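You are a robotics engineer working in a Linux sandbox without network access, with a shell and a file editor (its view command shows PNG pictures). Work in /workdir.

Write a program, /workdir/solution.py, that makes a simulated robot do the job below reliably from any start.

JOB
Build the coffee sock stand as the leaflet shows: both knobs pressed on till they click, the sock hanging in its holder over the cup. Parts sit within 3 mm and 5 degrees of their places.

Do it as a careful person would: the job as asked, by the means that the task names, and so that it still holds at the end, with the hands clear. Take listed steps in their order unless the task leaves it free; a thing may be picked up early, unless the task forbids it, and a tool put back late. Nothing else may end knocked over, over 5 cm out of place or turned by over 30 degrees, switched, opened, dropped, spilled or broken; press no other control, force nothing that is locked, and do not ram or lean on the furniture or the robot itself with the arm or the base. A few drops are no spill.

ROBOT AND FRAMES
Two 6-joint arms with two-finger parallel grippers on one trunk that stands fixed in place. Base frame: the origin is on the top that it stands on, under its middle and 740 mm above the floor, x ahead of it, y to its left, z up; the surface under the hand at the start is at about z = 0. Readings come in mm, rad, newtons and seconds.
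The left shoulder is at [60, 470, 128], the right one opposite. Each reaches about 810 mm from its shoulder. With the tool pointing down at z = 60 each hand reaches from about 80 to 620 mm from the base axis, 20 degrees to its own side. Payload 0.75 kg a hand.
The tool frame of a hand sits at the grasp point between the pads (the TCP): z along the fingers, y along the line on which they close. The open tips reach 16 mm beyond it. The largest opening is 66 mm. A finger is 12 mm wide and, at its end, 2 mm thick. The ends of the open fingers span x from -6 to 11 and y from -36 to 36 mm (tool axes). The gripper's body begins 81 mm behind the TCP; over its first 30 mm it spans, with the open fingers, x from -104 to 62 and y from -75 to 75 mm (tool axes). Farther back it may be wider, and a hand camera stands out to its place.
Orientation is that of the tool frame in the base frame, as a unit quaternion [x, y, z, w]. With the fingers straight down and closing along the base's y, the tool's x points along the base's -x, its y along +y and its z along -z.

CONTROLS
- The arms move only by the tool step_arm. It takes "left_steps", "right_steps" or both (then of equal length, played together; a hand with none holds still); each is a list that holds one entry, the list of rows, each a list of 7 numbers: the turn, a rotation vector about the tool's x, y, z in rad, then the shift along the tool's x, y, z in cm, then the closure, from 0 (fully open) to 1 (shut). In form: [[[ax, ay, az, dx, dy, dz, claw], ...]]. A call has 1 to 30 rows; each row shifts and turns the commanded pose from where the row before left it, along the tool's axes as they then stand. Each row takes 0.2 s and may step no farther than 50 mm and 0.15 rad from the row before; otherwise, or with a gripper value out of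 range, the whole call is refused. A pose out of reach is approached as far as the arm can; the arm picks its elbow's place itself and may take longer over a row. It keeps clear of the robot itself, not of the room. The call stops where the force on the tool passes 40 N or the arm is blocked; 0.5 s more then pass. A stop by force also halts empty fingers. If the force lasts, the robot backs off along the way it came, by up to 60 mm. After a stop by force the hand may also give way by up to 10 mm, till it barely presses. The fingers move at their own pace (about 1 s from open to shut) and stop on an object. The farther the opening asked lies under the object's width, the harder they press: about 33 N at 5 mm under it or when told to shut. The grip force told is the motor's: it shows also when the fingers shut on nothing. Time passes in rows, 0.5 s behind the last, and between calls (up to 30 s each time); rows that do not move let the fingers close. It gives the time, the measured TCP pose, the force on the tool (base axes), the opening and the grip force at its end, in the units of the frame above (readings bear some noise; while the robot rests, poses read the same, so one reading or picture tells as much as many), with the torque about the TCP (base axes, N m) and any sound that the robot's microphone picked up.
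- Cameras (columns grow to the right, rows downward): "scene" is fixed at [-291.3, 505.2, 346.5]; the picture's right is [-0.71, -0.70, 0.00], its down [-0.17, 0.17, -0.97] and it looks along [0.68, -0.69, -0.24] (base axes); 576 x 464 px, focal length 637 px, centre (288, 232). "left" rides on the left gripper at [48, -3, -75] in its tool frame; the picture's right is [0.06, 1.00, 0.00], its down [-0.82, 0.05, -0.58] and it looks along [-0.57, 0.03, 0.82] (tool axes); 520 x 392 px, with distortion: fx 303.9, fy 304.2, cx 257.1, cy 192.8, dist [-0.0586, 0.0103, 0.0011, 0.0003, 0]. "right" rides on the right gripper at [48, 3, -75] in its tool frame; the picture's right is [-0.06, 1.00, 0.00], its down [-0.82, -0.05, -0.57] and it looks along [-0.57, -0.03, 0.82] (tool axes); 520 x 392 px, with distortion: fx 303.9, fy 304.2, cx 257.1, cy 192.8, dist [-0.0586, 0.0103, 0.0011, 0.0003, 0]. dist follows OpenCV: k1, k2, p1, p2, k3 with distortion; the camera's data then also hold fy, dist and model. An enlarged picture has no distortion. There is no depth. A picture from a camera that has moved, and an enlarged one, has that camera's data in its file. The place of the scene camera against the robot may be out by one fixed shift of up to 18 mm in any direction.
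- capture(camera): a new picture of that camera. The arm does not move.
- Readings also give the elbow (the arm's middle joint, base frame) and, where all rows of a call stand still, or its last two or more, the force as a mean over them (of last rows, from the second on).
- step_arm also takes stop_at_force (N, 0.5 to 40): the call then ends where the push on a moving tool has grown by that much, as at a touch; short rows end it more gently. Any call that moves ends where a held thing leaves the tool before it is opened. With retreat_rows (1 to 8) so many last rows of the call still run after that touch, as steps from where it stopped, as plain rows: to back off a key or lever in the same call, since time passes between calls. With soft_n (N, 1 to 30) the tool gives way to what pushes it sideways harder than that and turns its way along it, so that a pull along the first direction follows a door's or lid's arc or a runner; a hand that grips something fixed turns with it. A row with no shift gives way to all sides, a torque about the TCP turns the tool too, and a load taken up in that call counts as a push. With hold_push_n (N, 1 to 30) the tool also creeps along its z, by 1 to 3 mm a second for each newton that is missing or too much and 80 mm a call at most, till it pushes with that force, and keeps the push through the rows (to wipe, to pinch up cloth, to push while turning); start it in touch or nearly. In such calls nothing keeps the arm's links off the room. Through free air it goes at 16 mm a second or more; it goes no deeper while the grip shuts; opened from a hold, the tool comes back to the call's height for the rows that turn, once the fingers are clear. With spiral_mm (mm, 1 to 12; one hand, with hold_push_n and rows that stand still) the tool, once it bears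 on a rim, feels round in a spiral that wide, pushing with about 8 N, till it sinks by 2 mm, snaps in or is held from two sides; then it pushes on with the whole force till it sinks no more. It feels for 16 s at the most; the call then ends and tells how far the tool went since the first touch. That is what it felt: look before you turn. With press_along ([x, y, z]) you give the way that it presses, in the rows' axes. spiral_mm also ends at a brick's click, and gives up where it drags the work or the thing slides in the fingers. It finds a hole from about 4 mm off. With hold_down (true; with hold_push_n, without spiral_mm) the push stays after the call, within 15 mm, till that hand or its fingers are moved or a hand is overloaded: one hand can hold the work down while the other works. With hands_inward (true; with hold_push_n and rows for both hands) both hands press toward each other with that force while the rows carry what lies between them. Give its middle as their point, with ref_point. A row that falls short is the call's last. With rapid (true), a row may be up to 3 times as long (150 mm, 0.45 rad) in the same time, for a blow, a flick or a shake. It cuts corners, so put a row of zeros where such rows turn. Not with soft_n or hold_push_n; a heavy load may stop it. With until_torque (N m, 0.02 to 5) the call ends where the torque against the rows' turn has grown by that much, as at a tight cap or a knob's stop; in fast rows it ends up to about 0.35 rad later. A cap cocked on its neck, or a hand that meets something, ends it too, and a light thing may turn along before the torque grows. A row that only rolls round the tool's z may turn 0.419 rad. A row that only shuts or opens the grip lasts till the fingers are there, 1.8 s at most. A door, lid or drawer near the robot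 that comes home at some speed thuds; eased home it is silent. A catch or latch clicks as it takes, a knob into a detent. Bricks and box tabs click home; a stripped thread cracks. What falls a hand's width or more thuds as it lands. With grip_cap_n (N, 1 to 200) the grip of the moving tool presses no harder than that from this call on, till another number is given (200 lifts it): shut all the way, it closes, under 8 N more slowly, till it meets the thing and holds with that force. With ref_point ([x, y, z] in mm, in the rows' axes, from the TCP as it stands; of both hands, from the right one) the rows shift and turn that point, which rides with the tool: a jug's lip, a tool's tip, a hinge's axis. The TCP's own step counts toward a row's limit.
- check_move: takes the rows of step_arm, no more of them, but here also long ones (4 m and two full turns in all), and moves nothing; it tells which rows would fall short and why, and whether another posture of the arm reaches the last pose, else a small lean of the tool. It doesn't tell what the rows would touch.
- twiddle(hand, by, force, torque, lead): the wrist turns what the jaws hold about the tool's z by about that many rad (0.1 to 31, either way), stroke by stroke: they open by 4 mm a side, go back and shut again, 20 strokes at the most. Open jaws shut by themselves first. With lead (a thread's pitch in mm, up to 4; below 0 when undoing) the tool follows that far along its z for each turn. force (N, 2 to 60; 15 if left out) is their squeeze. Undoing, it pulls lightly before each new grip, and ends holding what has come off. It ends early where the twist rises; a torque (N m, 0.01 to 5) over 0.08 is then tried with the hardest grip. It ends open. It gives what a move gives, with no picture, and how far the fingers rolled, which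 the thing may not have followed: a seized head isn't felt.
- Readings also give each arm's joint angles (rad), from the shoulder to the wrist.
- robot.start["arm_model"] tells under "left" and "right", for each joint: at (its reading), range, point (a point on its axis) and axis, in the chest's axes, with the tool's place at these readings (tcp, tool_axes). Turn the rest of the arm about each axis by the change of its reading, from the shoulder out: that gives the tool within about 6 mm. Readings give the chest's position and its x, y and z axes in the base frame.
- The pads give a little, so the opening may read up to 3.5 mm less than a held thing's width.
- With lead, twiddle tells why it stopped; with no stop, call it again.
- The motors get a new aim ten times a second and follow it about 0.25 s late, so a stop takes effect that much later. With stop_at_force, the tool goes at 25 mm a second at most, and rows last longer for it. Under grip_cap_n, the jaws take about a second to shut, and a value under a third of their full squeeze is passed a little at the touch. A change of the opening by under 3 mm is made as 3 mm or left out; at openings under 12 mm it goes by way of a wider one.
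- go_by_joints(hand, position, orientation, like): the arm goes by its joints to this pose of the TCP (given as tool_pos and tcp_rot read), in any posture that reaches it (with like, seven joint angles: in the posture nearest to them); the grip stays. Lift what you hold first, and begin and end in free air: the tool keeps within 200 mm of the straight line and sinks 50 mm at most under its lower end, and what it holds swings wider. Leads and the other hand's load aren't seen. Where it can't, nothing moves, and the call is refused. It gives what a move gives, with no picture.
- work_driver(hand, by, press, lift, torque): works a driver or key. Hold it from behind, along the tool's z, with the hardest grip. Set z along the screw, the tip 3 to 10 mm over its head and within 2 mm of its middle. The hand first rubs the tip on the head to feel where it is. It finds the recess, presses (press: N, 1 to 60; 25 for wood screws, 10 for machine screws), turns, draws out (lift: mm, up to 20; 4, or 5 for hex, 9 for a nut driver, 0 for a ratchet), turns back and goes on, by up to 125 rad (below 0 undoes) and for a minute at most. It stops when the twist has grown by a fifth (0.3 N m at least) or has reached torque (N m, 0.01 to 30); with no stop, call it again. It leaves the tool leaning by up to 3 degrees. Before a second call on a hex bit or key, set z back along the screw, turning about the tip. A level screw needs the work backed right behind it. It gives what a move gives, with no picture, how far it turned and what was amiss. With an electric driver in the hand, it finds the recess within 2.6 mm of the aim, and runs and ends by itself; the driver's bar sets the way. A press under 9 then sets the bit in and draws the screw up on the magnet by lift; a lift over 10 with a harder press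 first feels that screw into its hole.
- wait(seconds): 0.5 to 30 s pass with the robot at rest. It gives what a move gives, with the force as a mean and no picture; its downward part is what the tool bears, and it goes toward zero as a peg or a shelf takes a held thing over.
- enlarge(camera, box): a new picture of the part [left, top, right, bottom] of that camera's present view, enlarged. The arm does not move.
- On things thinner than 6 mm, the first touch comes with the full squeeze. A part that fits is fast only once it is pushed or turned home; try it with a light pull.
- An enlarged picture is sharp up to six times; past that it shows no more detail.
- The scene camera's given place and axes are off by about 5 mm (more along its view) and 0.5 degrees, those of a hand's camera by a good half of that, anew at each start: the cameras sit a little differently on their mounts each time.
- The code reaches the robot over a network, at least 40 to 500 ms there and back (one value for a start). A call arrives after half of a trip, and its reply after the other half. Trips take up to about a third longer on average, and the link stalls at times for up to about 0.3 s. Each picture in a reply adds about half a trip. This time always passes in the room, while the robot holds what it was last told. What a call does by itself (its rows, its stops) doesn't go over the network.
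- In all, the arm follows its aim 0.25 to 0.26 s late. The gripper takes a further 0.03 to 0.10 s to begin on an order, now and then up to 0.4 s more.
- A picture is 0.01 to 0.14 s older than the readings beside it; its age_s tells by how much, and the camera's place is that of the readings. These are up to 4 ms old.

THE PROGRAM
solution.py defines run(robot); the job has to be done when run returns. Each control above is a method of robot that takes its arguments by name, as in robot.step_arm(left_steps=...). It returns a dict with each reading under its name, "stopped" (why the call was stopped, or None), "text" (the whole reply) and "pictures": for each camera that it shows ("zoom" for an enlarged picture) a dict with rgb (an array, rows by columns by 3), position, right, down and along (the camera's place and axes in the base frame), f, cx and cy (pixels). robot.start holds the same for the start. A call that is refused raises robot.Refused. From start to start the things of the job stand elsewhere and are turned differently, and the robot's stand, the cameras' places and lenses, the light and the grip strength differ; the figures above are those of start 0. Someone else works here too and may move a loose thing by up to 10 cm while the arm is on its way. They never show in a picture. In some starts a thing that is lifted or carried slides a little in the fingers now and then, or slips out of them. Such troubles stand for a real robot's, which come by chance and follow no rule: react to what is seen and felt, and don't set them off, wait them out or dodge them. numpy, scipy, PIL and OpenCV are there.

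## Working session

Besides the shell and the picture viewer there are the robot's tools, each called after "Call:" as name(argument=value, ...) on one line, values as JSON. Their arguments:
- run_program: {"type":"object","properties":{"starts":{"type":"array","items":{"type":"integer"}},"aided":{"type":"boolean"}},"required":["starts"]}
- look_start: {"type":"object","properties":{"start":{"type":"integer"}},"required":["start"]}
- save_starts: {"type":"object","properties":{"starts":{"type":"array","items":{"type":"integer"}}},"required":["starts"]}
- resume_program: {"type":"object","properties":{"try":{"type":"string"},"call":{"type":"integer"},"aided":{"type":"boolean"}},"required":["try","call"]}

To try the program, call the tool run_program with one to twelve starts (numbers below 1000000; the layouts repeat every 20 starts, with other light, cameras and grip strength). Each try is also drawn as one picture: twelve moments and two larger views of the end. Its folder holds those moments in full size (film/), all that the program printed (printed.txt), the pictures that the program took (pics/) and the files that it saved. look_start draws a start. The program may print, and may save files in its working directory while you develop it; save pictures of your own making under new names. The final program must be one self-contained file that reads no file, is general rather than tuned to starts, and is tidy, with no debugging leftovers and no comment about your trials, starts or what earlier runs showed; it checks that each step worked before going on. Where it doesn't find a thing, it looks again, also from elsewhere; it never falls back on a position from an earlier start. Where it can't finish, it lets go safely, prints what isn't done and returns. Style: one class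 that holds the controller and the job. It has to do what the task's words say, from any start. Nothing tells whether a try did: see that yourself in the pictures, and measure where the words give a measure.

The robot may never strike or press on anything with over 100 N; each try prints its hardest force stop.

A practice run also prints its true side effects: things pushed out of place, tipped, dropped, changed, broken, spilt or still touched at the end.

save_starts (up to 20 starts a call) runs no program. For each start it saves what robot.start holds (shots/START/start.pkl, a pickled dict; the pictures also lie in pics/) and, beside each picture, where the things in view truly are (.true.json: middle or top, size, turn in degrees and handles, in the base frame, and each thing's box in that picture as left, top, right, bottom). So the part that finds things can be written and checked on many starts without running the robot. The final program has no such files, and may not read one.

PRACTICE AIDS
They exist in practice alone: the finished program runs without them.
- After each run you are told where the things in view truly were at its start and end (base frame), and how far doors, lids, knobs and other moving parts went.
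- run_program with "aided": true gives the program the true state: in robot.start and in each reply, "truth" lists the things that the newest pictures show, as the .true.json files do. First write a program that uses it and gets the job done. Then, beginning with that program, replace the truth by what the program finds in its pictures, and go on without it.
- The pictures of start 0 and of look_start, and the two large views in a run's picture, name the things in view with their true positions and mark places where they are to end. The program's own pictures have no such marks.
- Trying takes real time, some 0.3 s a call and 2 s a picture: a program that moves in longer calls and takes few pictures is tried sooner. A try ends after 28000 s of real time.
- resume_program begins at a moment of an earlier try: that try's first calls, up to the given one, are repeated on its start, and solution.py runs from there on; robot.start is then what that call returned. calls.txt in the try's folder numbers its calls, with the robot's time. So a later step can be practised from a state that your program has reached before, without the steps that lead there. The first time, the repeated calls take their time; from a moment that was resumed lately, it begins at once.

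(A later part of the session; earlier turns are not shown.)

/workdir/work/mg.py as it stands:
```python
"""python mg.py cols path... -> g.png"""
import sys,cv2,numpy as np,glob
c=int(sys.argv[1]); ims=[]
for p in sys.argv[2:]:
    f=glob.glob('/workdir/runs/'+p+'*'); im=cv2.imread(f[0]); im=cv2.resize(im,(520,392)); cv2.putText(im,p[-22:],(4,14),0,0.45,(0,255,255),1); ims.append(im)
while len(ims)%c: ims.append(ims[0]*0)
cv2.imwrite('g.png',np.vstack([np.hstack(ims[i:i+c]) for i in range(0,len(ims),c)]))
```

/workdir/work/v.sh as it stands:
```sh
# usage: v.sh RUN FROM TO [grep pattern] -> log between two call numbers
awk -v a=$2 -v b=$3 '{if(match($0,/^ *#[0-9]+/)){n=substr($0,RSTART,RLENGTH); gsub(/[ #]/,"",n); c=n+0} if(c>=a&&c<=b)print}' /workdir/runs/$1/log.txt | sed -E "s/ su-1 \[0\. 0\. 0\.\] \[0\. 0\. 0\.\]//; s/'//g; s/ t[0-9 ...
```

View /workdir/runs/031_start129/film.png

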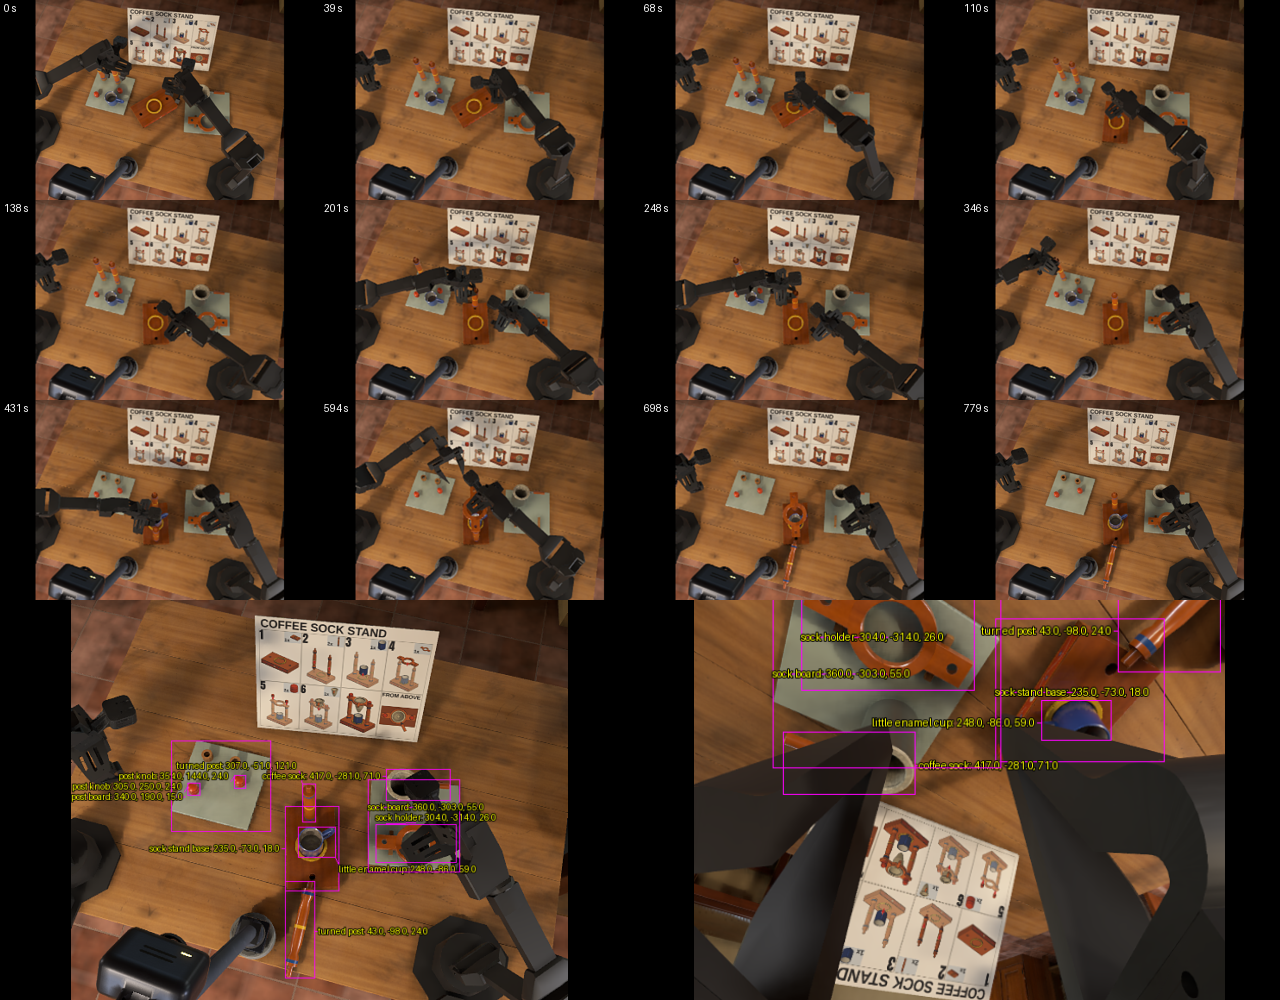

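```bash
cd /workdir/work; grep -n "SAVED\|TROUBLE" ../runs/031_start129/log.txt; W=170 sh v.sh 031_start129 385 505 "."
```

```text
7:=== SAVED 0 call 6
53:=== SAVED 0 call 38
86:=== SAVED 0 call 71
113:=== SAVED 0 call 98
117:=== SAVED 1 call 102
279:=== SAVED 2 call 243
342:=== SAVED 3 call 300
394:=== SAVED 4 call 348
602:=== SAVED 4 call 485
654:TROUBLE the place for the holder is not seen install>bring>seat_load>insert>line_up
658:=== SAVED 4 call 525
695:=== SAVED 3 call 536
 #385 r 4 sink [269.9 -100.6 246.2] lag [-7 10 1 2 2 -7] F [0 2 3] w 14.4 
#386 L holder ok s0.60 n227 sl5 su3 [0.4 0.2 -0.3] [-0.7 -1. -2. ] -> (237.1 -77.6 228.3) y-162.3 t3.3 T(236 -75 235 17 3)
 #387 r 4 sink [271.7 -100.3 241.5] lag [-4 11 1 2 2 -2] F [-2 -1 0] w 14.4 
 #388 r 4 sink [272.2 -99.5 238.1] lag [-4 11 1 2 2 -2] F [-2 -2 0] w 14.4 
#389 L holder ok s0.60 n230 sl5 su1 [0. 0.1 0.1] [-0.3 -1.1 -0.7] -> (239.2 -77.2 220.7) y-162.2 t4.2 T(238 -75 227 17 4)
MISFIT holder {beside: 3.3, over: 17.2, lean: 4.2, spin: 0.2} [-139.7 -46.5 17.2 146.1 44.6 15.6]
MISFIT holder {beside: 3.3, over: 17.2, lean: 4.2, spin: 0.2} [-139.7 -46.5 17.2 146.1 44.6 15.6]
 #390 r 7 glide [269. -97.5 220.1] lag [-3 -16 11 0 -7 0] F [4 8 7] w 14.4 
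MISFIT holder {beside: 2.6, over: 1.4, lean: 0.5, spin: 0.0} [-143.3 -42.7 1.4 142.7 47.9 0.3]
 #391 r 4 sink [270. -97. 219.8] lag [-3 10 9 3 0 0] F [3 3 9] w 14.4 
 #392 r 4 sink [269.3 -98.2 218.9] lag [-3 18 7 3 -5 0] F [-3 -7 4] w 14.4 
 #393 r 4 sink [269.3 -98.2 218.9] lag [-3 23 7 3 -5 0] F [-1 -2 8] w 14.4 
 #394 r 4 sink [269.8 -97.3 218.2] lag [-3 26 7 3 -1 0] F [0 -2 11] w 14.4 
 #395 r 4 sink [270.1 -96.8 218.4] lag [-3 29 7 3 2 0] F [1 -3 11] w 14.4 
#396 L holder FAIL s0.52 n180 sl6 -> (236.8 -72.9 203.4) y-162.4 t0.3 T(237 -71 212 17 4)
#396 L holder FAIL s0.52 n181 sl7 -> (236.8 -72.9 203.4) y-162.4 t0.3 T(237 -71 212 17 4)
#396 L holder FAIL s0.51 n177 sl20 -> (236.8 -72.9 203.4) y-162.4 t0.3 T(237 -71 212 17 4)
MISFIT holder {beside: 3.5, over: -0.7, lean: 0.3, spin: 0.0} [-142.2 -41.9 -0.7 143.8 48.7 -1.2]
 #397 r 3 relax [269.9 -97.2 218.3] lag [-2 9 5 3 0 -2] F [1 -1 6] w 14.4 
MISFIT holder {beside: 3.1, over: -0.6, lean: 0.4, spin: 0.1} [-142.4 -42.1 -0.6 143.6 48.2 -1.4]
 #398 r 8 glide [268.7 -97.4 268.1] lag [-7 10 -9 10 1 -11] F [-4 -9 -6] w 14.4 
#399 R holder ok s0.86 n207 sl5 su21 [3.7 0.8 0.4] [0.2 0.3 2.1] -> (235.8 -73.1 255.0) y-162.3 t1.4 T(235 -71 261 17 4)
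 #401 l 20 travel [186.1 77.8 340.7] lag [9 -16 5 -8 -3 7] F [2 -7 6] w 65.9 
#402 L post ok s0.79 n192 sl12 su3 [-0.9 -0.7 -0.2] [-3.4 2.3 3. ] -> (306.6 -52.8 29.4) y-71.8 t0.3 T(307 -52 121 -164 0)
#402 L post ok s0.82 n187 sl5 su2 [-0.9 -0.2 -0.2] [0.8 2.4 3.8] -> (166.1 -98.4 29.0) y-57.4 t0.4 T(164 -96 121 -152 0)
#403 R post ok s0.65 n48 sl9 su10 [-0.6 1.9 0.1] [-0.7 -1. 1.2] -> (306.4 -52.8 29.5) y-71.7 t0.4 T(307 -52 121 -164 0)
 #404 r 3 glide [269.4 -99.8 256.8] lag [-3 -12 0 5 -1 -4] F [4 6 5] w 14.4 
#405 R post FAIL s0.55 n17 sl5 -> (306.4 -52.8 29.5) y-71.7 t0.4 T(307 -52 121 -164 0)
#405 R post FAIL s0.55 n17 sl7 -> (306.4 -52.8 29.5) y-71.7 t0.4 T(307 -52 121 -164 0)
#405 R post FAIL s0.43 n15 sl20 -> (306.4 -52.8 29.5) y-71.7 t0.4 T(307 -52 121 -164 0)
#405 R post FAIL s0.43 n16 sl20 -> (306.4 -52.8 29.5) y-71.7 t0.4 T(307 -52 121 -164 0)
#405 R holder ok s0.87 n227 sl2 su10 [2.5 0.4 -0. ] [0. 0.3 -0.4] -> (236.6 -75.9 243.0) y-162.5 t0.6 T(236 -74 249 17 2)
#406 L post ok s0.75 n186 sl3 su0 [-0.4 -0.3 -0. ] [-0. 0.2 1.3] -> (306.4 -52.8 29.5) y-71.8 t0.4 T(307 -52 121 -164 0)
#406 L post ok s0.82 n188 sl3 su0 [-0.4 -0.1 -0.1] [0.3 1.2 2. ] -> (166.1 -98.4 29.1) y-57.4 t0.4 T(164 -96 121 -152 0)
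#406 L holder ok s0.81 n316 sl5 su10 [1.2 -0.9 0.2] [0.3 -2.2 -0.4] -> (236.5 -76.1 243.7) y-162.7 t1.2 T(236 -74 249 17 2)
 #408 l 20 travel [335. 30.3 294.2] lag [1 17 -16 -5 5 1] F [-9 11 -7] w 65.9 
#409 L post ok s0.71 n101 sl10 su2 [-1.1 0.2 0.2] [2.1 -0.3 4.6] -> (306.4 -52.8 29.6) y-71.9 t0.3 T(307 -52 121 -164 0)
#409 L post ok s0.91 n214 sl4 su1 [-0.4 1. 0. ] [0.2 0.3 1.8] -> (166.1 -98.4 29.1) y-57.4 t0.4 T(164 -96 121 -152 0)
#409 L holder FAIL s0.46 n164 sl4 -> (236.7 -75.8 243.9) y-162.6 t1.3 T(236 -74 249 17 2)
#409 L holder FAIL s0.46 n163 sl6 -> (236.7 -75.8 243.9) y-162.6 t1.3 T(236 -74 249 17 2)
#409 L holder FAIL s0.47 n166 sl19 -> (236.7 -75.8 243.9) y-162.6 t1.3 T(236 -74 249 17 2)
 #410 r 3 settle [267.3 -104.1 256.9] lag [-1 -12 0 3 -1 -2] F [1 1 -2] w 14.4 
 #411 r 2 settle [266.2 -103.5 256.9] lag [-3 -12 0 5 -14 -5] F [-2 -4 -5] w 14.4 
 #412 r 2 settle [267.1 -101.8 257.4] lag [-3 -12 0 2 -11 -5] F [-1 -2 -3] w 14.4 
 #413 r 4 sink [268.4 -99.4 256.3] lag [-5 12 0 7 0 -5] F [0 -1 2] w 14.4 
 #414 r 2 settle [267.2 -101.8 255.2] lag [-5 11 0 7 5 -5] F [-1 -2 -1] w 14.4 
 #415 r 4 sink [267.6 -101.1 251.3] lag [-5 11 0 7 3 -5] F [0 -1 0] w 14.4 
 #416 r 4 sink [267.7 -101. 247.3] lag [-5 8 0 7 -2 -7] F [-3 -5 -3] w 14.4 
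#417 L holder ok s0.55 n196 sl4 su2 [0.8 0. -0.4] [-0.8 -1.7 -0.3] -> (235.2 -78.1 232.1) y-162.6 t2.0 T(234 -76 238 17 1)
 #418 r 2 settle [268.6 -99.1 247.2] lag [-5 6 0 5 -4 -5] F [-2 -2 1] w 14.4 
 #419 r 4 sink [268.9 -98.6 243.7] lag [-5 8 0 5 -6 -7] F [-4 -6 -4] w 14.4 
 #420 r 4 sink [269.4 -97.5 242.1] lag [-5 13 0 5 -2 -7] F [-1 -2 2] w 14.4 
 #421 r 4 sink [269.5 -96.2 237.8] lag [-6 12 0 5 -2 -7] F [-1 -1 1] w 14.4 
#422 L holder ok s0.57 n215 sl5 su1 [0.3 0. -0.3] [-1.2 -1.9 -1.5] -> (237.0 -73.5 221.8) y-162.5 t2.4 T(236 -71 227 17 2)
MISFIT holder {beside: 2.8, over: 18.0, lean: 2.4, spin: 0.1} [-142.1 -42.5 18. 143.9 47.9 17.1]
MISFIT holder {beside: 2.8, over: 18.0, lean: 2.4, spin: 0.1} [-142.1 -42.5 18. 143.9 47.9 17.1]
 #423 r 6 glide [270.5 -97.8 219.7] lag [-6 -16 14 6 -8 -6] F [4 8 8] w 14.4 
MISFIT holder {beside: 2.2, over: 1.3, lean: 0.3, spin: 0.3} [-141.6 -43.9 1.3 144.2 47.4 0.4]
 #424 r 4 sink [271.3 -97.4 219.8] lag [-4 13 8 4 4 -6] F [2 3 12] w 14.4 
 #425 r 4 sink [271.2 -97.5 219.8] lag [-4 21 8 4 3 -6] F [0 -1 8] w 14.4 
 #426 r 4 sink [271.4 -97.9 218.8] lag [-4 27 8 6 1 -6] F [-4 -7 7] w 14.5 
#427 L holder FAIL s0.48 n169 sl5 -> (238.3 -74.5 204.3) y-162.2 t0.2 T(237 -73 212 17 3)
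#427 L holder FAIL s0.48 n169 sl7 -> (238.3 -74.5 204.3) y-162.2 t0.2 T(237 -73 212 17 3)
#427 L holder FAIL s0.48 n167 sl20 -> (238.3 -74.5 204.3) y-162.2 t0.2 T(237 -73 212 17 3)
MISFIT holder {beside: 2.9, over: 0.2, lean: 0.2, spin: 0.2} [-140.7 -43.7 0.2 145.2 47.3 -0.2]
 #428 r 3 relax [271.3 -98.1 217.9] lag [-2 7 5 3 -1 -4] F [0 -1 7] w 14.5 
MISFIT holder {beside: 2.6, over: -0.5, lean: 0.3, spin: 0.2} [-140.8 -44. -0.5 145. 47.1 -1.4]
 #429 r 8 glide [270.6 -98.7 267.7] lag [-4 8 -8 6 -1 -9] F [-2 -4 -1] w 14.5 
#430 R holder ok s0.82 n200 sl5 su20 [3.9 0.3 0.2] [0.1 0.3 1.7] -> (237.7 -75.0 254.7) y-162.3 t1.2 T(236 -73 260 17 3)
 #432 l 20 travel [188.8 75.7 340.4] lag [8 -16 1 -11 1 3] F [3 -8 6] w 65.9 
#433 L post ok s0.79 n189 sl11 su3 [-0.8 -0.7 -0.1] [-3.2 2.7 3.1] -> (306.5 -52.8 29.4) y-72.0 t0.3 T(307 -51 121 -165 0)
#433 L post ok s0.82 n188 sl5 su1 [-0.8 -0.2 -0.2] [0.3 2. 3.6] -> (166.0 -98.3 28.9) y-57.4 t0.4 T(164 -96 121 -152 0)
 #434 r 3 glide [268.6 -98.5 258.3] lag [-3 8 3 4 -3 3] F [2 2 3] w 14.4 
#435 R holder ok s0.83 n219 sl3 su9 [2.4 0.3 0.1] [-0.1 0.1 -0.2] -> (235.7 -75.3 244.7) y-162.0 t0.8 T(235 -74 251 17 2)
#436 L post ok s0.78 n190 sl3 su0 [-0.5 -0.4 -0. ] [-0.1 0.4 1.7] -> (306.5 -52.9 29.4) y-72.0 t0.3 T(307 -51 121 -165 0)
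#436 L post ok s0.80 n183 sl3 su0 [-0.5 -0.1 -0.1] [0.3 0.7 2. ] -> (166.0 -98.3 28.9) y-57.5 t0.4 T(164 -96 121 -152 0)
#436 L holder ok s0.82 n315 sl5 su9 [1.2 -0.8 0.2] [0.6 -2.6 -0.9] -> (235.6 -75.3 245.4) y-162.1 t1.5 T(235 -74 251 17 2)
 #438 l 23 travel [342.6 38.9 269.8] lag [0 17 -18 -2 9 -5] F [-10 8 -4] w 65.9 
#439 L post ok s0.83 n142 sl9 su1 [-1.1 0.5 0.1] [0.7 -0.3 2.4] -> (306.5 -52.8 29.5) y-72.1 t0.2 T(307 -51 121 -165 0)
#439 L post ok s0.83 n214 sl4 su1 [-0.7 1.2 0. ] [-0.4 -0.1 1.5] -> (166.0 -98.3 28.9) y-57.5 t0.4 T(164 -96 121 -152 0)
#439 L holder FAIL s0.54 n122 sl4 -> (235.6 -75.3 245.4) y-162.1 t1.5 T(235 -73 251 17 2)
#439 L holder FAIL s0.52 n121 sl6 -> (235.6 -75.3 245.4) y-162.1 t1.5 T(235 -73 251 17 2)
#439 L holder FAIL s0.53 n121 sl19 -> (235.6 -75.3 245.4) y-162.1 t1.5 T(235 -73 251 17 2)
 #440 r 3 settle [267.2 -103.4 258.2] lag [0 8 2 0 0 2] F [-1 -3 -1] w 14.4 
 #441 r 4 sink [267.5 -102.8 256.1] lag [0 13 2 0 0 2] F [0 1 3] w 14.4 
 #442 r 4 sink [268. -101.2 250.7] lag [-3 9 2 5 0 -1] F [0 -1 1] w 14.4 
 #443 r 4 sink [268.2 -100.6 248.5] lag [-3 9 2 5 0 -1] F [0 -2 0] w 14.4 
#444 L holder FAIL s0.57 n153 sl5 su30 [2.5 -0.5 -0.2] [-0.6 -0.3 -2.9] -> (235.6 -77.8 233.4) y-162.7 t1.9 T(235 -76 238 17 1)
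#444 L holder FAIL s0.55 n148 sl6 -> (235.6 -77.8 233.4) y-162.7 t1.9 T(235 -76 238 17 1)
#444 L holder FAIL s0.49 n144 sl19 -> (235.6 -77.8 233.4) y-162.7 t1.9 T(235 -76 238 17 1)
 #445 r 4 sink [268.7 -99.6 244.7] lag [-3 10 2 5 0 -1] F [-2 -4 1] w 14.4 
 #446 r 4 sink [269.1 -98.9 241.7] lag [-3 12 2 5 0 -1] F [-1 -3 0] w 14.3 
 #447 r 4 sink [268.5 -98.2 240.4] lag [-5 19 2 5 0 -3] F [0 -1 4] w 14.3 
 #448 r 4 sink [268.8 -96.6 235.3] lag [-7 14 5 7 -3 -5] F [-2 -6 3] w 14.5 
#449 R holder FAIL s0.76 n192 sl4 su251 [10.9 -3.6 1.2] [-0.3 0.1 2.3] -> (235.9 -74.2 219.9) y-162.7 t3.5 T(234 -73 228 17 8)
#449 R holder FAIL s0.75 n192 sl6 su47 [11. -3.6 1.2] [-0.3 0.1 2.3] -> (235.9 -74.2 219.9) y-162.7 t3.5 T(234 -73 228 17 8)
#449 R holder ok s0.75 n192 sl19 su4 [11. -3.6 1.2] [-0.3 0.1 2.3] -> (235.6 -74.1 222.2) y-161.8 t8.1 T(234 -73 228 17 8)
MISFIT holder {beside: 2.1, over: 25.5, lean: 8.1, spin: 0.6} [-142.8 -43.8 10.7 142. 48.1 25.5]
 #450 r 3 relax [268.8 -96.6 235.3] lag [-2 9 5 3 -3 -4] F [-3 -6 1] w 14.5 
MISFIT holder {beside: 2.1, over: 25.5, lean: 8.1, spin: 0.6} [-142.8 -43.8 10.7 142. 48.1 25.5]
 #451 r 5 glide [268.2 -96.1 258.4] lag [-5 2 0 6 -5 -6] F [-4 -8 -5] w 14.3 
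#452 R holder FAIL s0.74 n193 sl3 su26 [-2.8 -2.7 -1. ] [0.3 0.4 -2.5] -> (235.0 -73.8 245.2) y-161.8 t7.6 T(234 -72 248 17 7)
#452 R holder ok s0.74 n193 sl6 su5 [-2.8 -2.7 -1. ] [0.3 0.4 -2.5] -> (235.3 -73.5 242.8) y-162.3 t7.4 T(234 -72 248 17 7)
 #454 l 23 travel [187. 80.5 344.6] lag [10 18 -16 -13 1 15] F [-2 6 -5] w 65.9 
#455 L post ok s0.80 n193 sl11 su2 [-0.7 -0.7 -0.1] [-2.5 3.4 3.1] -> (306.5 -52.8 29.4) y-72.2 t0.2 T(307 -51 121 -165 0)
#455 L post FAIL s0.26 n56 sl4 -> (166.0 -98.3 28.8) y-57.5 t0.4 T(166 -95 139 -150 2)
#455 L post FAIL s0.27 n58 sl7 -> (166.0 -98.3 28.8) y-57.5 t0.4 T(166 -95 139 -150 2)
#455 L post FAIL s0.78 n179 sl20 su39 [-1.8 -2. 1.3] [5.2 1.9 22.2] -> (166.0 -98.3 28.8) y-57.5 t0.4 T(166 -95 139 -150 2)
#455 L post ok s0.81 n186 sl20 su10 [-1.8 -2. 0. ] [5.2 1.9 22.2] -> (171.5 -99.8 44.1) y-57.5 t2.4 T(166 -95 139 -150 2)
#456 R post FAIL s0.75 n15 sl8 -> (306.5 -52.8 29.4) y-72.2 t0.2 T(307 -51 121 -165 0)
#456 R post FAIL s0.76 n16 sl9 -> (306.5 -52.8 29.4) y-72.2 t0.2 T(307 -51 121 -165 0)
#456 R post FAIL s0.68 n15 sl21 -> (306.5 -52.8 29.4) y-72.2 t0.2 T(307 -51 121 -165 0)
#456 R post FAIL s0.75 n15 sl21 -> (306.5 -52.8 29.4) y-72.2 t0.2 T(307 -51 121 -165 0)
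 #457 r 6 glide [268.5 -97.9 264.8] lag [-8 10 -12 7 7 -9] F [-6 -9 -8] w 14.3 [(heard, thud)] 
#458 R holder ok s0.81 n210 sl3 su1 [-0.8 -0.3 -0.2] [-0. 0.1 -0.2] -> (234.2 -76.2 250.9) y-162.4 t0.3 T(234 -74 257 17 1)
#459 L post ok s0.79 n192 sl3 su1 [-0.6 -0.5 -0. ] [-0.5 1. 2.7] -> (306.5 -52.8 29.4) y-72.3 t0.2 T(307 -51 121 -165 0)
#459 L post FAIL s0.11 n23 sl11 -> (171.5 -99.9 44.2) y-57.5 t2.4
#459 L post FAIL s0.10 n22 sl11 -> (171.5 -99.9 44.2) y-57.5 t2.4
#459 L post FAIL s0.08 n17 sl21 -> (171.5 -99.9 44.2) y-57.5 t2.4
#459 L post FAIL s0.10 n21 sl22 -> (171.5 -99.9 44.2) y-57.5 t2.4
#459 L holder ok s0.84 n328 sl5 su3 [-0.6 -0.8 0.2] [0.8 -3.1 -1.2] -> (234.4 -77.1 251.0) y-162.5 t0.8 T(234 -74 257 17 1)
 #461 l 23 travel [346.9 37.2 265. ] lag [1 11 -3 -7 4 4] F [-9 8 -4] w 65.9 
#462 L post ok s0.82 n147 sl9 su1 [-0.9 0.5 0. ] [0.8 -0. 2.3] -> (306.5 -52.8 29.4) y-72.3 t0.2 T(307 -51 121 -165 0)
#462 L post FAIL s0.08 n23 sl11 -> (171.3 -100.0 44.4) y-57.5 t2.3
#462 L post FAIL s0.08 n24 sl11 -> (171.3 -100.0 44.4) y-57.5 t2.3
#462 L post FAIL s0.09 n29 sl21 -> (171.3 -100.0 44.4) y-57.5 t2.3
#462 L post FAIL s0.08 n28 sl22 -> (171.3 -100.0 44.4) y-57.5 t2.3
#462 L holder FAIL s0.49 n109 sl5 -> (234.8 -77.3 251.0) y-162.6 t0.8 T(234 -74 257 17 1)
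#462 L holder FAIL s0.54 n106 sl7 -> (234.8 -77.3 251.0) y-162.6 t0.8 T(234 -74 257 17 1)
#462 L holder FAIL s0.55 n107 sl19 -> (234.8 -77.3 251.0) y-162.6 t0.8 T(234 -74 257 17 1)
 #463 r 3 settle [269.8 -100. 266.7] lag [-2 5 0 4 4 -3] F [-3 -5 -4] w 14.3 
 #464 r 2 settle [267.8 -100.9 266.8] lag [-1 5 0 1 5 5] F [-1 -5 -4] w 14.3 
 #465 r 4 sink [267.5 -100.7 262.4] lag [-3 5 -2 4 0 3] F [-4 -9 -6] w 14.3 
 #466 r 2 settle [268.1 -99.6 263. ] lag [-3 5 0 1 -6 3] F [-3 -5 -3] w 14.3 
 #467 r 4 sink [269. -97.7 259.4] lag [-3 7 -2 1 1 3] F [-2 -5 -2] w 14.3 
 #468 r 2 settle [269.2 -99.7 257.7] lag [-3 0 2 5 -2 -2] F [-4 -8 -5] w 14.3 
 #469 r 4 sink [269.3 -99.6 257.3] lag [-3 3 2 5 -2 -2] F [-5 -9 -7] w 14.3 
#470 L holder FAIL s0.53 n121 sl5 -> (235.3 -78.6 241.5) y-162.9 t4.1 T(234 -75 247 17 4)
#470 L holder FAIL s0.53 n121 sl7 -> (235.3 -78.6 241.5) y-162.9 t4.1 T(234 -75 247 17 4)
#470 L holder FAIL s0.53 n121 sl19 -> (235.3 -78.6 241.5) y-162.9 t4.1 T(234 -75 247 17 4)
 #471 r 4 sink [269.5 -98.5 254.1] lag [-5 3 4 8 -4 -2] F [-2 -5 -3] w 14.3 
 #472 r 4 sink [269.4 -97.4 251. ] lag [-5 5 4 5 -4 -2] F [-3 -7 -5] w 14.3 
 #473 r 4 sink [270.6 -96.1 245.1] lag [-5 1 4 8 -4 -2] F [-5 -10 -6] w 14.3 
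#474 R holder ok s0.81 n209 sl4 su1 [-0.3 -0.3 -0.1] [0. 0.1 -0.5] -> (236.4 -75.6 228.9) y-162.8 t5.6 T(236 -73 235 17 6)
MISFIT holder {beside: 1.5, over: 18.1, lean: 5.6, spin: 0.4} [-142.2 -43.7 18.1 144.1 45.9 16. ]
MISFIT holder {beside: 1.5, over: 18.1, lean: 5.6, spin: 0.4} [-142.2 -43.7 18.1 144.1 45.9 16. ]
 #475 r 9 glide [270.2 -96.1 219.7] lag [-10 -32 12 10 -6 -7] F [5 10 4] w 14.3 
MISFIT holder {beside: 2.1, over: -4.7, lean: 0.7, spin: 0.2} [-143. -43.4 -4.7 142.8 47.7 -6.5]
#476 R holder ok s0.83 n195 sl5 su1 [1. -0.2 -0.2] [-0.1 -0. -0.5] -> (235.5 -74.7 205.9) y-162.3 t0.5 T(235 -73 212 17 1)
MISFIT holder {beside: 2.0, over: -5.2, lean: 0.5, spin: 0.1} [-143. -43.4 -5.2 142.9 47.5 -6.6]
 #477 r 3 relax [270.3 -95.9 219.7] lag [-2 -9 5 3 -2 2] F [-2 -3 -2] w 14.3 
 #478 r 7 set_width [270.3 -95.9 219.7] lag [-2 -9 5 3 -2 2] F [-1 -2 -2] w 34.3 
 #479 r 8 glide [267.7 -93.7 279.1] lag [-3 -2 9 4 -9 -1] F [-6 -10 -8] w 34.3 
#480 L post FAIL s0.85 n134 sl4 su547 [-0.5 -2.8 -0.2] [0.2 -0.4 2.7] -> (306.5 -52.8 29.4) y-72.3 t0.2 T(301 -52 122 -165 3)
#480 L post FAIL s0.84 n132 sl7 su50 [-0.4 -2.9 -0.1] [0.5 0. 2.8] -> (306.5 -52.8 29.4) y-72.3 t0.2 T(301 -52 122 -165 3)
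#480 L post ok s0.84 n132 sl20 su8 [-0. -3.2 -0.3] [0.9 0.5 2.3] -> (303.1 -56.7 30.1) y-74.0 t2.2 T(301 -52 122 -165 3)
#480 L post FAIL s0.10 n22 sl11 -> (171.4 -100.0 44.3) y-57.5 t2.4
#480 L post FAIL s0.10 n21 sl11 -> (171.4 -100.0 44.3) y-57.5 t2.4
#480 L post FAIL s0.10 n22 sl21 -> (171.4 -100.0 44.3) y-57.5 t2.4
#480 L post FAIL s0.10 n20 sl22 -> (171.4 -100.0 44.3) y-57.5 t2.4
#481 L holder FAIL s0.30 n102 sl8 -> (235.5 -76.7 211.8) y-162.4 t0.0 T(225 -75 202 18 8)
#481 L holder FAIL s0.30 n101 sl8 -> (235.5 -76.7 211.8) y-162.4 t0.0 T(225 -75 202 18 8)
#481 L holder FAIL s0.52 n117 sl20 -> (235.5 -76.7 211.8) y-162.4 t0.0 T(225 -75 202 18 8)
#481 L holder FAIL s0.54 n118 sl21 -> (235.5 -76.7 211.8) y-162.4 t0.0 T(225 -75 202 18 8)
MISFIT holder {beside: 5.2, over: -0.3, lean: 0.0, spin: 0.0} [-137.9 -44.3 -0.3 148.1 46.4 -0.3]
 #483 l 23 travel [219.3 307.5 326.4] lag [5 2 -4 4 6 2] F [4 -4 4] w 65.9 
 #485 r 11 travel [221.4 -305.5 327.5] lag [-12 -15 12 3 -5 -3] F [2 4 6] w 34.3 
=== SAVED 4 call 485
 #486 r 7 set_width [222. -306.6 327.9] lag [-10 -13 12 7 -5 -7] F [4 3 4] w 66.0 
 #488 r 8 travel [208.4 -150.1 339.9] lag [-11 6 -5 10 3 -9] F [-4 -7 -7] w 66.0 
#489 R holder FAIL s0.84 n338 sl10 su69 [3.9 -7.4 1.2] [-8.8 0. -15.7] -> (235.5 -76.7 211.8) y-162.4 t0.0 T(225 -75 202 18 8)
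#489 R holder FAIL s0.84 n338 sl11 su64 [3.9 -7.3 1.2] [-8.8 0. -15.7] -> (235.5 -76.7 211.8) y-162.4 t0.0 T(225 -75 202 18 8)
#489 R holder FAIL s0.85 n341 sl21 su44 [3.9 -7.3 1.2] [-8.8 -0. -15.7] -> (235.5 -76.7 211.8) y-162.4 t0.0 T(225 -75 202 18 8)
#489 R holder ok s0.84 n336 sl21 su9 [4. -7.4 1.1] [-8.8 0. -15.8] -> (227.7 -77.1 197.7) y-161.4 t8.2 T(225 -75 202 18 8)
MISFIT holder {beside: 2.9, over: -3.8, lean: 8.2, spin: 1.1} [-144.7 -45.8 -25. 139. 47. -3.8]
 #491 r 3 travel [193.7 -175.9 329. ] lag [-4 -24 11 9 -6 -6] F [5 7 6] w 66.0 
#492 R post ok s0.69 n121 sl12 su5 [1.5 -2. 2. ] [3.2 1.8 6. ] -> (305.7 -54.3 30.4) y-74.8 t3.0 T(301 -52 122 -165 3)
#492 R post FAIL s0.09 n21 sl11 -> (171.5 -99.9 44.4) y-57.5 t2.4
#492 R post FAIL s0.08 n19 sl11 -> (171.5 -99.9 44.4) y-57.5 t2.4
#492 R post FAIL s0.17 n30 sl21 -> (171.5 -99.9 44.4) y-57.5 t2.4
#492 R post FAIL s0.12 n21 sl22 -> (171.5 -99.9 44.4) y-57.5 t2.4
#492 R holder ok s0.87 n367 sl8 su0 [-0.4 0.1 0.1] [-0.3 -0.2 -1.3] -> (226.9 -77.7 196.5) y-161.2 t7.9 T(225 -75 202 18 8)
 #494 r 7 travel [220.8 -308.5 331.1] lag [-9 -13 12 1 -1 -7] F [4 5 4] w 66.0 
 #496 l 14 travel [203.4 16.2 337.6] lag [5 15 -12 -9 -4 8] F [-2 9 -7] w 65.9 
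#497 L post ok s0.68 n141 sl12 su3 [-0.4 -0.9 -2.1] [-1.6 3.7 4.7] -> (306.4 -53.6 30.4) y-71.7 t3.2 T(301 -52 122 -165 3)
#497 L post FAIL s0.06 n13 sl11 -> (171.5 -99.9 44.4) y-57.4 t2.4
#497 L post FAIL s0.06 n14 sl11 -> (171.5 -99.9 44.4) y-57.4 t2.4
#497 L post FAIL s0.04 n8 sl21 -> (171.5 -99.9 44.4) y-57.4 t2.4
#497 L post FAIL s0.03 n7 sl22 -> (171.5 -99.9 44.4) y-57.4 t2.4
#497 L holder ok s0.86 n353 sl7 su4 [-1.3 -0.6 -0.7] [-0.3 -0.7 -0.1] -> (226.9 -77.8 197.1) y-161.4 t8.0 T(225 -75 202 18 8)
MISFIT holder {beside: 3.7, over: -4.6, lean: 8.0, spin: 1.1} [-145.6 -46.8 -25.6 138.2 45.8 -4.6]
MISFIT holder {beside: 3.7, over: -4.6, lean: 8.0, spin: 1.1} [-145.6 -46.8 -25.6 138.2 45.8 -4.6]
PLAN holder right cost 0.0 az 54 dip 69 [1.1 -1.4 1.4 -0.1 1.1 -0.1] az 70 dip 75 [1. -1.3 1.3 0. 1.3 -0.2] 0.2s
 #499 l 14 travel [219.8 306.2 329.1] lag [9 2 -2 2 5 10] F [2 -4 4] w 65.9 
 #500 r 7 set_width [220.2 -309.1 330.8] lag [-9 -10 9 1 -1 -7] F [3 3 5] w 34.0 
 #502 r 10 travel [252.4 -111.1 271.5] lag [-2 4 1 5 -14 -9] F [-3 -6 -5] w 34.0 
#503 R holder ok s0.86 n268 sl7 su2 [0.2 -0.3 -0.5] [-0. 2. -1.4] -> (227.0 -77.4 196.9) y-161.5 t8.2 T(225 -75 202 18 8)
 #504 r 4 glide [257.9 -97.8 242. ] lag [-6 5 17 9 -15 -1] F [0 0 5] w 34.0 
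#505 R holder ok s0.88 n280 sl4 su1 [-0. -0.1 -0.3] [-0.6 1.1 -0.6] -> (227.0 -77.3 196.8) y-161.5 t8.2 T(225 -75 202 18 8)
```

```bash
cd /workdir/work; grep -n "SAVED\|TROUBLE\|thud" ../runs/031_start117/log.txt; W=150 sh v.sh 031_start117 290 400 "holder|r [0-9]+ (sink|glide|settle|relax)|FAIL" | awk '!(/FAIL/ && seen[$1 $3]++)'; python mg.py 3 031_start129/m396_l_holder 031_start129/m409_l_holder 031_start129/m427_l_holder 031_start129/m439_l_holder 031_start129/m449_r_holder 031_start129/m455_l_post
```

```text
7:=== SAVED 0 call 6
55:=== SAVED 0 call 38
86:=== SAVED 0 call 69
90:=== SAVED 1 call 73
155:=== SAVED 2 call 134
220:=== SAVED 3 call 194
282:=== SAVED 4 call 249
495:TROUBLE the place for the holder is not seen install>bring>seat_load>insert>line_up
499:=== SAVED 4 call 404
532:=== SAVED 3 call 412
#290 L holder ok s0.59 n227 sl5 su1 [-0.1 -0. 0. ] [-1.4 -1. -0. ] -> (230.1 -51.1 222.8) y-161.8 t4.5 T(232 -51 228 18 5)
MISFIT holder {beside: 0.9, over: 19.0, lean: 4.5, spin: 0.1} [-142.1 -46.1 19. 142.8 47.8 16.9]
MISFIT holder {beside: 0.9, over: 19.0, lean: 4.5, spin: 0.1} [-142.1 -46.1 19. 142.8 47.8 16.9]
 #291 r 7 glide [256.3 -81.5 220.3] lag [-5 -7 3 6 -7 -6] F [3 7 6] w 13.3 
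MISFIT holder {beside: 2.5, over: 0.9, lean: 0.1, spin: 0.1} [-141.5 -44.8 0.9 143.3 49.4 0.6]
 #292 r 4 sink [257.7 -81.4 219.7] lag [-3 18 0 8 0 -6] F [-2 -2 4] w 13.3 
 #293 r 4 sink [257.7 -81.4 219.7] lag [-3 23 0 8 0 -6] F [0 2 10] w 13.3 
 #294 r 4 sink [257.7 -81.4 219. ] lag [-2 28 -2 6 2 -6] F [0 2 12] w 13.3 
 #295 r 4 sink [257.7 -81.4 219. ] lag [-2 32 -2 6 2 -6] F [-3 -6 6] w 13.3 
#296 L holder FAIL s0.52 n181 sl6 -> (232.2 -49.5 204.4) y-161.8 t0.2 T(234 -51 212 18 3)
MISFIT holder {beside: 3.5, over: -0.4, lean: 0.2, spin: 0.0} [-140. -44.5 -0.5 144.9 49.4 -0.4]
 #297 r 3 relax [258.1 -81.9 218. ] lag [0 7 -2 1 0 -4] F [1 0 6] w 13.3 
MISFIT holder {beside: 3.5, over: -1.2, lean: 0.2, spin: 0.2} [-139.7 -44.7 -1.2 145.4 48.9 -1.8]
 #298 r 8 glide [258.2 -84.9 269.7] lag [0 15 -14 7 0 -7] F [-3 -8 -5] w 13.3 
#299 R holder FAIL s0.75 n170 sl5 su61 [3.7 1.3 5. ] [-0.2 -0. 2.6] -> (232.9 -52.9 254.8) y-162.2 t0.2 T(234 -54 263 18 3)
#299 R holder ok s0.74 n169 sl7 su17 [3.7 1.2 4.9] [-0.2 0. 2.6] -> (232.4 -53.3 257.8) y-158.1 t3.1 T(234 -54 263 18 3)
#304 R post FAIL s0.46 n17 sl9 -> (299.8 -27.9 29.2) y-41.9 t0.4 T(303 -29 121 -140 0)
 #305 r 5 glide [252.8 -83.5 260.3] lag [0 18 -6 5 5 -3] F [1 -1 2] w 13.3 
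#306 R holder ok s0.68 n169 sl3 su1 [0.2 -0.2 0. ] [0.6 0.6 -0.7] -> (229.6 -50.7 246.3) y-161.8 t0.7 T(231 -51 251 14 1)
#307 L holder FAIL s0.92 n167 sl6 su28 [0.1 -0.2 -3.7] [-0.1 -0.4 -1.4] -> (229.5 -50.7 246.3) y-161.8 t0.7 T(231 -51 251 14 1)
#307 L holder ok s0.92 n168 sl7 su8 [0.1 -0.2 -3.8] [-0.1 -0.5 -1.4] -> (229.4 -50.2 245.5) y-165.0 t1.0 T(231 -51 251 14 1)
#311 L holder FAIL s0.53 n190 sl5 -> (229.4 -50.3 245.5) y-165.0 t1.0 T(231 -51 251 14 1)
 #312 r 5 settle [251.9 -86.1 258.3] lag [-2 16 -8 4 9 -6] F [-1 1 3] w 13.3 
 #313 r 2 settle [251.3 -87.7 258. ] lag [-2 16 -8 0 2 0] F [-2 -4 -1] w 13.3 
 #314 r 2 settle [251.5 -87.4 258.1] lag [-2 16 -8 -3 -8 0] F [-2 -4 0] w 13.3 
 #315 r 2 settle [254.5 -86.1 259. ] lag [-2 16 -8 6 0 0] F [2 1 3] w 13.3 
 #316 r 2 settle [250.5 -86.3 258. ] lag [-2 16 -8 2 5 0] F [-1 -2 0] w 13.3 
 #317 r 2 settle [253.2 -88.1 257.6] lag [-2 14 -8 3 0 -4] F [-3 -5 -4] w 13.3 
 #318 r 2 settle [252.6 -86.4 257.6] lag [-2 14 -8 9 -5 -7] F [0 -2 1] w 13.3 
 #319 r 4 sink [253.5 -84.3 253.9] lag [-2 16 -11 9 4 -7] F [-2 -3 -1] w 13.3 
 #320 r 2 settle [251.9 -85.6 253.5] lag [-2 16 -11 4 7 1] F [1 -1 2] w 13.3 
 #321 r 4 sink [252. -85.6 252.1] lag [-2 22 -11 4 5 -2] F [0 -1 2] w 13.3 
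 #322 r 2 settle [254.1 -84. 251. ] lag [-2 18 -11 1 4 -7] F [0 2 3] w 13.3 
 #323 r 2 settle [253.5 -85.7 250.7] lag [-2 18 -11 10 6 -2] F [0 -2 0] w 13.3 
 #324 r 4 sink [253.5 -85.7 250.7] lag [-2 20 -11 10 6 -2] F [0 1 3] w 13.3 
#325 L holder ok s0.64 n238 sl5 su2 [-0.8 -0. -0.8] [-0.4 -1. -1.2] -> (230.1 -54.2 234.0) y-162.4 t3.1 T(231 -54 239 17 4)
 #326 r 2 settle [251.7 -83.7 248.9] lag [-4 17 -11 6 -2 -3] F [-2 -2 1] w 13.3 
 #327 r 2 settle [254.7 -83.7 249.1] lag [-5 17 -11 5 2 2] F [-1 -2 1] w 13.3 
 #328 r 2 settle [254.5 -84.4 249. ] lag [-5 17 -11 9 8 -11] F [0 -1 1] w 13.3 
 #329 r 2 settle [253.1 -84.2 247.8] lag [-5 15 -11 6 5 -8] F [-2 -2 0] w 13.3 
 #330 r 2 settle [255.3 -85.2 248.1] lag [-3 15 -11 6 -5 -6] F [-2 -4 -1] w 13.3 
 #331 r 2 settle [254.2 -84. 248.2] lag [3 15 -11 5 -4 5] F [-1 -6 -1] w 13.3 
 #332 r 4 sink [255. -82.1 245.7] lag [3 19 -13 5 5 3] F [-2 -4 0] w 13.3 
 #333 r 2 settle [253.9 -82.4 245.6] lag [2 19 -13 5 14 1] F [1 1 3] w 13.3 
 #334 r 4 sink [253.3 -83.1 242.7] lag [2 23 -13 3 6 1] F [0 0 4] w 13.3 
 #335 r 4 sink [253.6 -82.2 239.3] lag [2 24 -13 3 6 0] F [-1 -2 3] w 13.3 
 #336 r 4 sink [253.6 -82.2 239.3] lag [2 28 -13 3 6 0] F [-1 -5 4] w 13.3 
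 #337 r 4 sink [254.5 -81.5 238.6] lag [2 27 -10 6 6 -4] F [-3 -8 2] w 13.3 
#338 L holder FAIL s0.66 n247 sl5 su51 [-1.8 4.3 -0.6] [-0.6 -1.2 1.7] -> (230.5 -50.3 222.1) y-162.2 t3.9 T(231 -51 229 17 7)
#338 L holder ok s0.65 n245 sl7 su9 [-1.8 4.3 -0.6] [-0.7 -1.2 1.5] -> (230.0 -51.3 223.7) y-162.5 t6.4 T(231 -51 229 17 7)
MISFIT holder {beside: 0.8, over: 25.2, lean: 6.4, spin: 0.7} [-142.2 -45.1 25.2 142.8 46.7 12.3]
 #339 r 3 relax [254.4 -82.2 238.7] lag [2 9 -5 3 1 -6] F [0 1 4] w 13.3 
MISFIT holder {beside: 0.5, over: 25.2, lean: 6.5, spin: 0.9} [-142.4 -45.3 25.2 142.7 46.2 12.1]
 #340 r 5 glide [252.6 -83.3 263.3] lag [-2 16 -16 5 4 -6] F [-2 -8 -4] w 13.3 
#341 R holder ok s0.78 n170 sl5 su18 [0.5 0.6 3.8] [-0.5 -0. -1. ] -> (227.9 -53.1 248.0) y-160.7 t6.1 T(230 -52 252 17 7)
#346 R post FAIL s0.91 n20 sl8 -> (299.8 -27.9 29.4) y-42.2 t0.3 T(303 -29 121 -138 0)
 #347 r 6 glide [256. -83.4 251.3] lag [2 -23 -1 -1 -6 2] F [4 10 3] w 13.3 
#348 R holder ok s0.75 n164 sl3 su8 [-0.3 0.6 1.8] [0.3 -0. -0.5] -> (232.5 -51.2 236.7) y-161.4 t1.3 T(234 -51 241 15 2)
#349 L holder ok s0.93 n221 sl5 su25 [-0.5 -0.1 -3. ] [0.5 -1.1 -3. ] -> (232.2 -50.3 235.0) y-162.7 t1.3 T(234 -51 241 15 2)
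#353 L holder ok s0.59 n221 sl4 su8 [-0.9 0.1 -1.7] [-0. -0.8 0.4] -> (232.3 -50.9 235.1) y-163.0 t1.5 T(234 -51 241 15 2)
#354 L holder ok s0.59 n221 sl3 su4 [-0.5 0.2 -1.5] [-0.4 -0.6 0. ] -> (232.4 -51.0 235.1) y-163.2 t1.6 T(234 -51 241 15 2)
 #355 r 3 settle [253.6 -84.6 248.4] lag [2 -19 -5 1 -2 -5] F [3 8 3] w 13.3 
 #356 r 4 sink [253.8 -84.9 248.1] lag [0 8 -7 7 -2 -6] F [0 3 3] w 13.3 
 #357 r 2 settle [252.2 -84.2 247.1] lag [0 8 -9 10 0 1] F [2 3 4] w 13.3 
 #358 r 4 sink [251.3 -83.8 246.6] lag [0 18 -10 5 1 -1] F [1 1 2] w 13.3 
 #359 r 2 settle [253.1 -84.6 246.7] lag [-5 18 -10 6 -2 -11] F [-2 -3 -1] w 13.3 
 #360 r 4 sink [254.1 -83.8 243.7] lag [-3 20 -10 5 0 -7] F [-3 -5 0] w 13.3 
 #361 r 4 sink [254.4 -83.1 240.7] lag [-2 22 -10 3 0 -7] F [-2 -3 2] w 13.3 
 #362 r 4 sink [255.3 -82.3 238.2] lag [-2 25 -9 6 0 -7] F [-2 -6 4] w 13.3 
 #363 r 4 sink [255.5 -81.8 237.4] lag [-2 27 -9 6 2 -7] F [0 -4 5] w 13.3 
#364 L holder FAIL s0.66 n245 sl5 su66 [-2.3 4.7 -1.5] [-0.2 -0.7 1.8] -> (232.0 -50.1 221.2) y-161.9 t3.5 T(234 -50 229 16 7)
#364 L holder ok s0.67 n248 sl7 su11 [-2.3 4.7 -1.5] [-0.2 -0.6 1.8] -> (231.8 -50.7 222.9) y-163.0 t6.7 T(234 -50 229 16 7)
MISFIT holder {beside: 2.2, over: 24.9, lean: 6.7, spin: 1.1} [-140.9 -43.8 24.9 144.6 46.3 11.1]
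 #365 r 3 relax [255.7 -81.6 238.2] lag [-2 9 -3 3 2 -4] F [-1 -2 1] w 13.3 
MISFIT holder {beside: 2.5, over: 25.6, lean: 6.5, spin: 1.0} [-140.8 -43.5 25.6 144.7 46.7 11.9]
 #366 r 5 glide [254.9 -84.1 261.9] lag [-2 15 -13 4 1 -8] F [-3 -8 -6] w 13.3 
#367 R holder ok s0.79 n159 sl4 su18 [0.2 0.4 3.6] [-0. 0.2 -1.4] -> (231.0 -53.1 247.0) y-161.5 t6.6 T(233 -52 251 15 7)
#371 L post FAIL s0.84 n188 sl11 su60 [-0.3 -0.2 -0.1] [-0.2 -1.6 18.8] -> (299.5 -27.3 29.2) y-42.0 t0.5 T(304 -32 139 -137 0)
 #372 r 6 glide [256.8 -86.6 258.6] lag [0 -23 1 6 -9 -5] F [4 9 2] w 13.3 
#373 R post FAIL s1.00 n15 sl12 -> (301.3 -32.3 42.9) y-42.0 t1.9 T(305 -33 139 -137 1)
#373 R holder ok s0.83 n187 sl2 su11 [-0.1 0.3 2. ] [0.6 0.3 -0.7] -> (234.4 -53.8 244.1) y-161.3 t1.2 T(235 -53 249 15 2)
#374 L holder FAIL s0.95 n165 sl5 su27 [-0.5 -0.3 -3.1] [-0.4 -0.1 -2. ] -> (234.2 -53.7 244.2) y-161.4 t1.2 T(235 -53 249 15 2)
#374 L holder ok s0.96 n166 sl7 su6 [-0.5 -0.2 -3.2] [-0.4 -0. -1.9] -> (233.9 -53.1 242.6) y-164.1 t1.7 T(235 -53 249 15 2)
#378 L holder ok s0.61 n223 sl5 su1 [-0.3 0.2 -0.9] [-0.6 0.2 0.4] -> (233.7 -52.7 243.3) y-164.4 t1.8 T(235 -53 249 15 2)
#379 L holder ok s0.60 n220 sl3 su0 [-0.3 0.1 -0.5] [-0.4 -0.4 -0.2] -> (233.7 -52.7 243.3) y-164.5 t1.8 T(235 -53 249 15 2)
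 #380 r 4 settle [254.7 -86. 256.5] lag [-2 -19 2 6 -5 -6] F [4 6 2] w 13.3 
 #381 r 2 settle [254. -88.3 255.3] lag [-2 -19 0 4 -4 -1] F [3 4 -2] w 13.3 
 #382 r 2 settle [255. -86.4 255. ] lag [-2 -19 -3 6 -2 -3] F [5 9 3] w 13.3 
 #383 r 4 sink [254.8 -85.8 255. ] lag [-2 8 -3 4 0 -3] F [1 1 2] w 13.3 
 #384 r 2 settle [254.2 -87.9 254.5] lag [-2 8 -3 4 1 1] F [0 -1 -1] w 13.3 
 #385 r 2 settle [254.2 -87.8 254.5] lag [-2 8 -3 4 -10 -1] F [-3 -6 -3] w 13.3 
 #386 r 4 sink [254.8 -86.2 253.1] lag [-2 14 -3 4 -4 -2] F [-1 -3 0] w 13.3 
 #387 r 4 sink [255.2 -85.1 249.8] lag [-2 15 -3 4 -3 -2] F [-2 -5 -2] w 13.3 
 #388 r 4 sink [255.5 -84.3 246.8] lag [-2 17 -3 4 -3 -2] F [-2 -5 -1] w 13.3 
 #389 r 4 sink [255.6 -84. 245.9] lag [-2 19 -3 4 -3 -2] F [-2 -3 0] w 13.3 
#390 L holder ok s0.56 n201 sl6 su1 [-0.5 0.5 -0.8] [-0.1 -1.2 -1. ] -> (233.1 -52.0 229.4) y-162.5 t3.8 T(235 -52 235 16 4)
MISFIT holder {beside: 2.8, over: 16.7, lean: 3.8, spin: 0.4} [-141.5 -43.2 16.7 144.3 48. 14.6]
MISFIT holder {beside: 2.8, over: 16.7, lean: 3.8, spin: 0.4} [-141.5 -43.2 16.7 144.3 48. 14.6]
 #391 r 6 glide [257.6 -86. 237.5] lag [-2 4 17 13 -8 -9] F [1 6 13] w 13.7 
MISFIT holder {beside: 3.8, over: 11.2, lean: 1.2, spin: 0.5} [-139.7 -43.5 9. 146.1 47.6 11.2]
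 #392 r 4 sink [258.9 -85.9 237.1] lag [2 38 12 11 2 -9] F [0 -2 13] w 14.1 
#393 L holder FAIL s0.53 n187 sl6 -> (236.2 -52.1 223.6) y-162.7 t1.6 T(238 -54 233 16 6)
MISFIT holder {beside: 5.1, over: 11.2, lean: 1.6, spin: 0.6} [-138.4 -43.1 8.6 147.5 47.7 11.2]
 #394 r 3 relax [258.8 -86.3 237. ] lag [2 9 5 3 0 -6] F [1 1 6] w 14.1 
MISFIT holder {beside: 4.9, over: 10.9, lean: 1.5, spin: 0.7} [-138.5 -43.3 8.6 147.5 47.2 10.9]
 #395 r 6 glide [258.8 -88.4 275.5] lag [2 13 -11 7 -3 -6] F [-2 -6 -5] w 13.3 
#396 R holder FAIL s0.83 n150 sl6 su53 [1.1 3.1 4.9] [-1.1 -0.8 2.9] -> (236.2 -54.7 261.8) y-162.8 t1.2 T(237 -55 270 17 2)
#396 R holder ok s0.82 n147 sl7 su15 [1.1 3.1 5. ] [-1.1 -0.8 2.9] -> (234.7 -55.7 264.7) y-158.5 t3.0 T(237 -55 270 17 2)
#399 L post FAIL s0.09 n19 sl10 -> (300.9 -30.5 47.1) y-49.4 t1.4
#400 R post FAIL s0.11 n11 sl9 -> (300.9 -30.5 47.0) y-49.3 t1.4
TROUBLE the place for the holder is not seen install>bring>seat_load>insert>line_up
```

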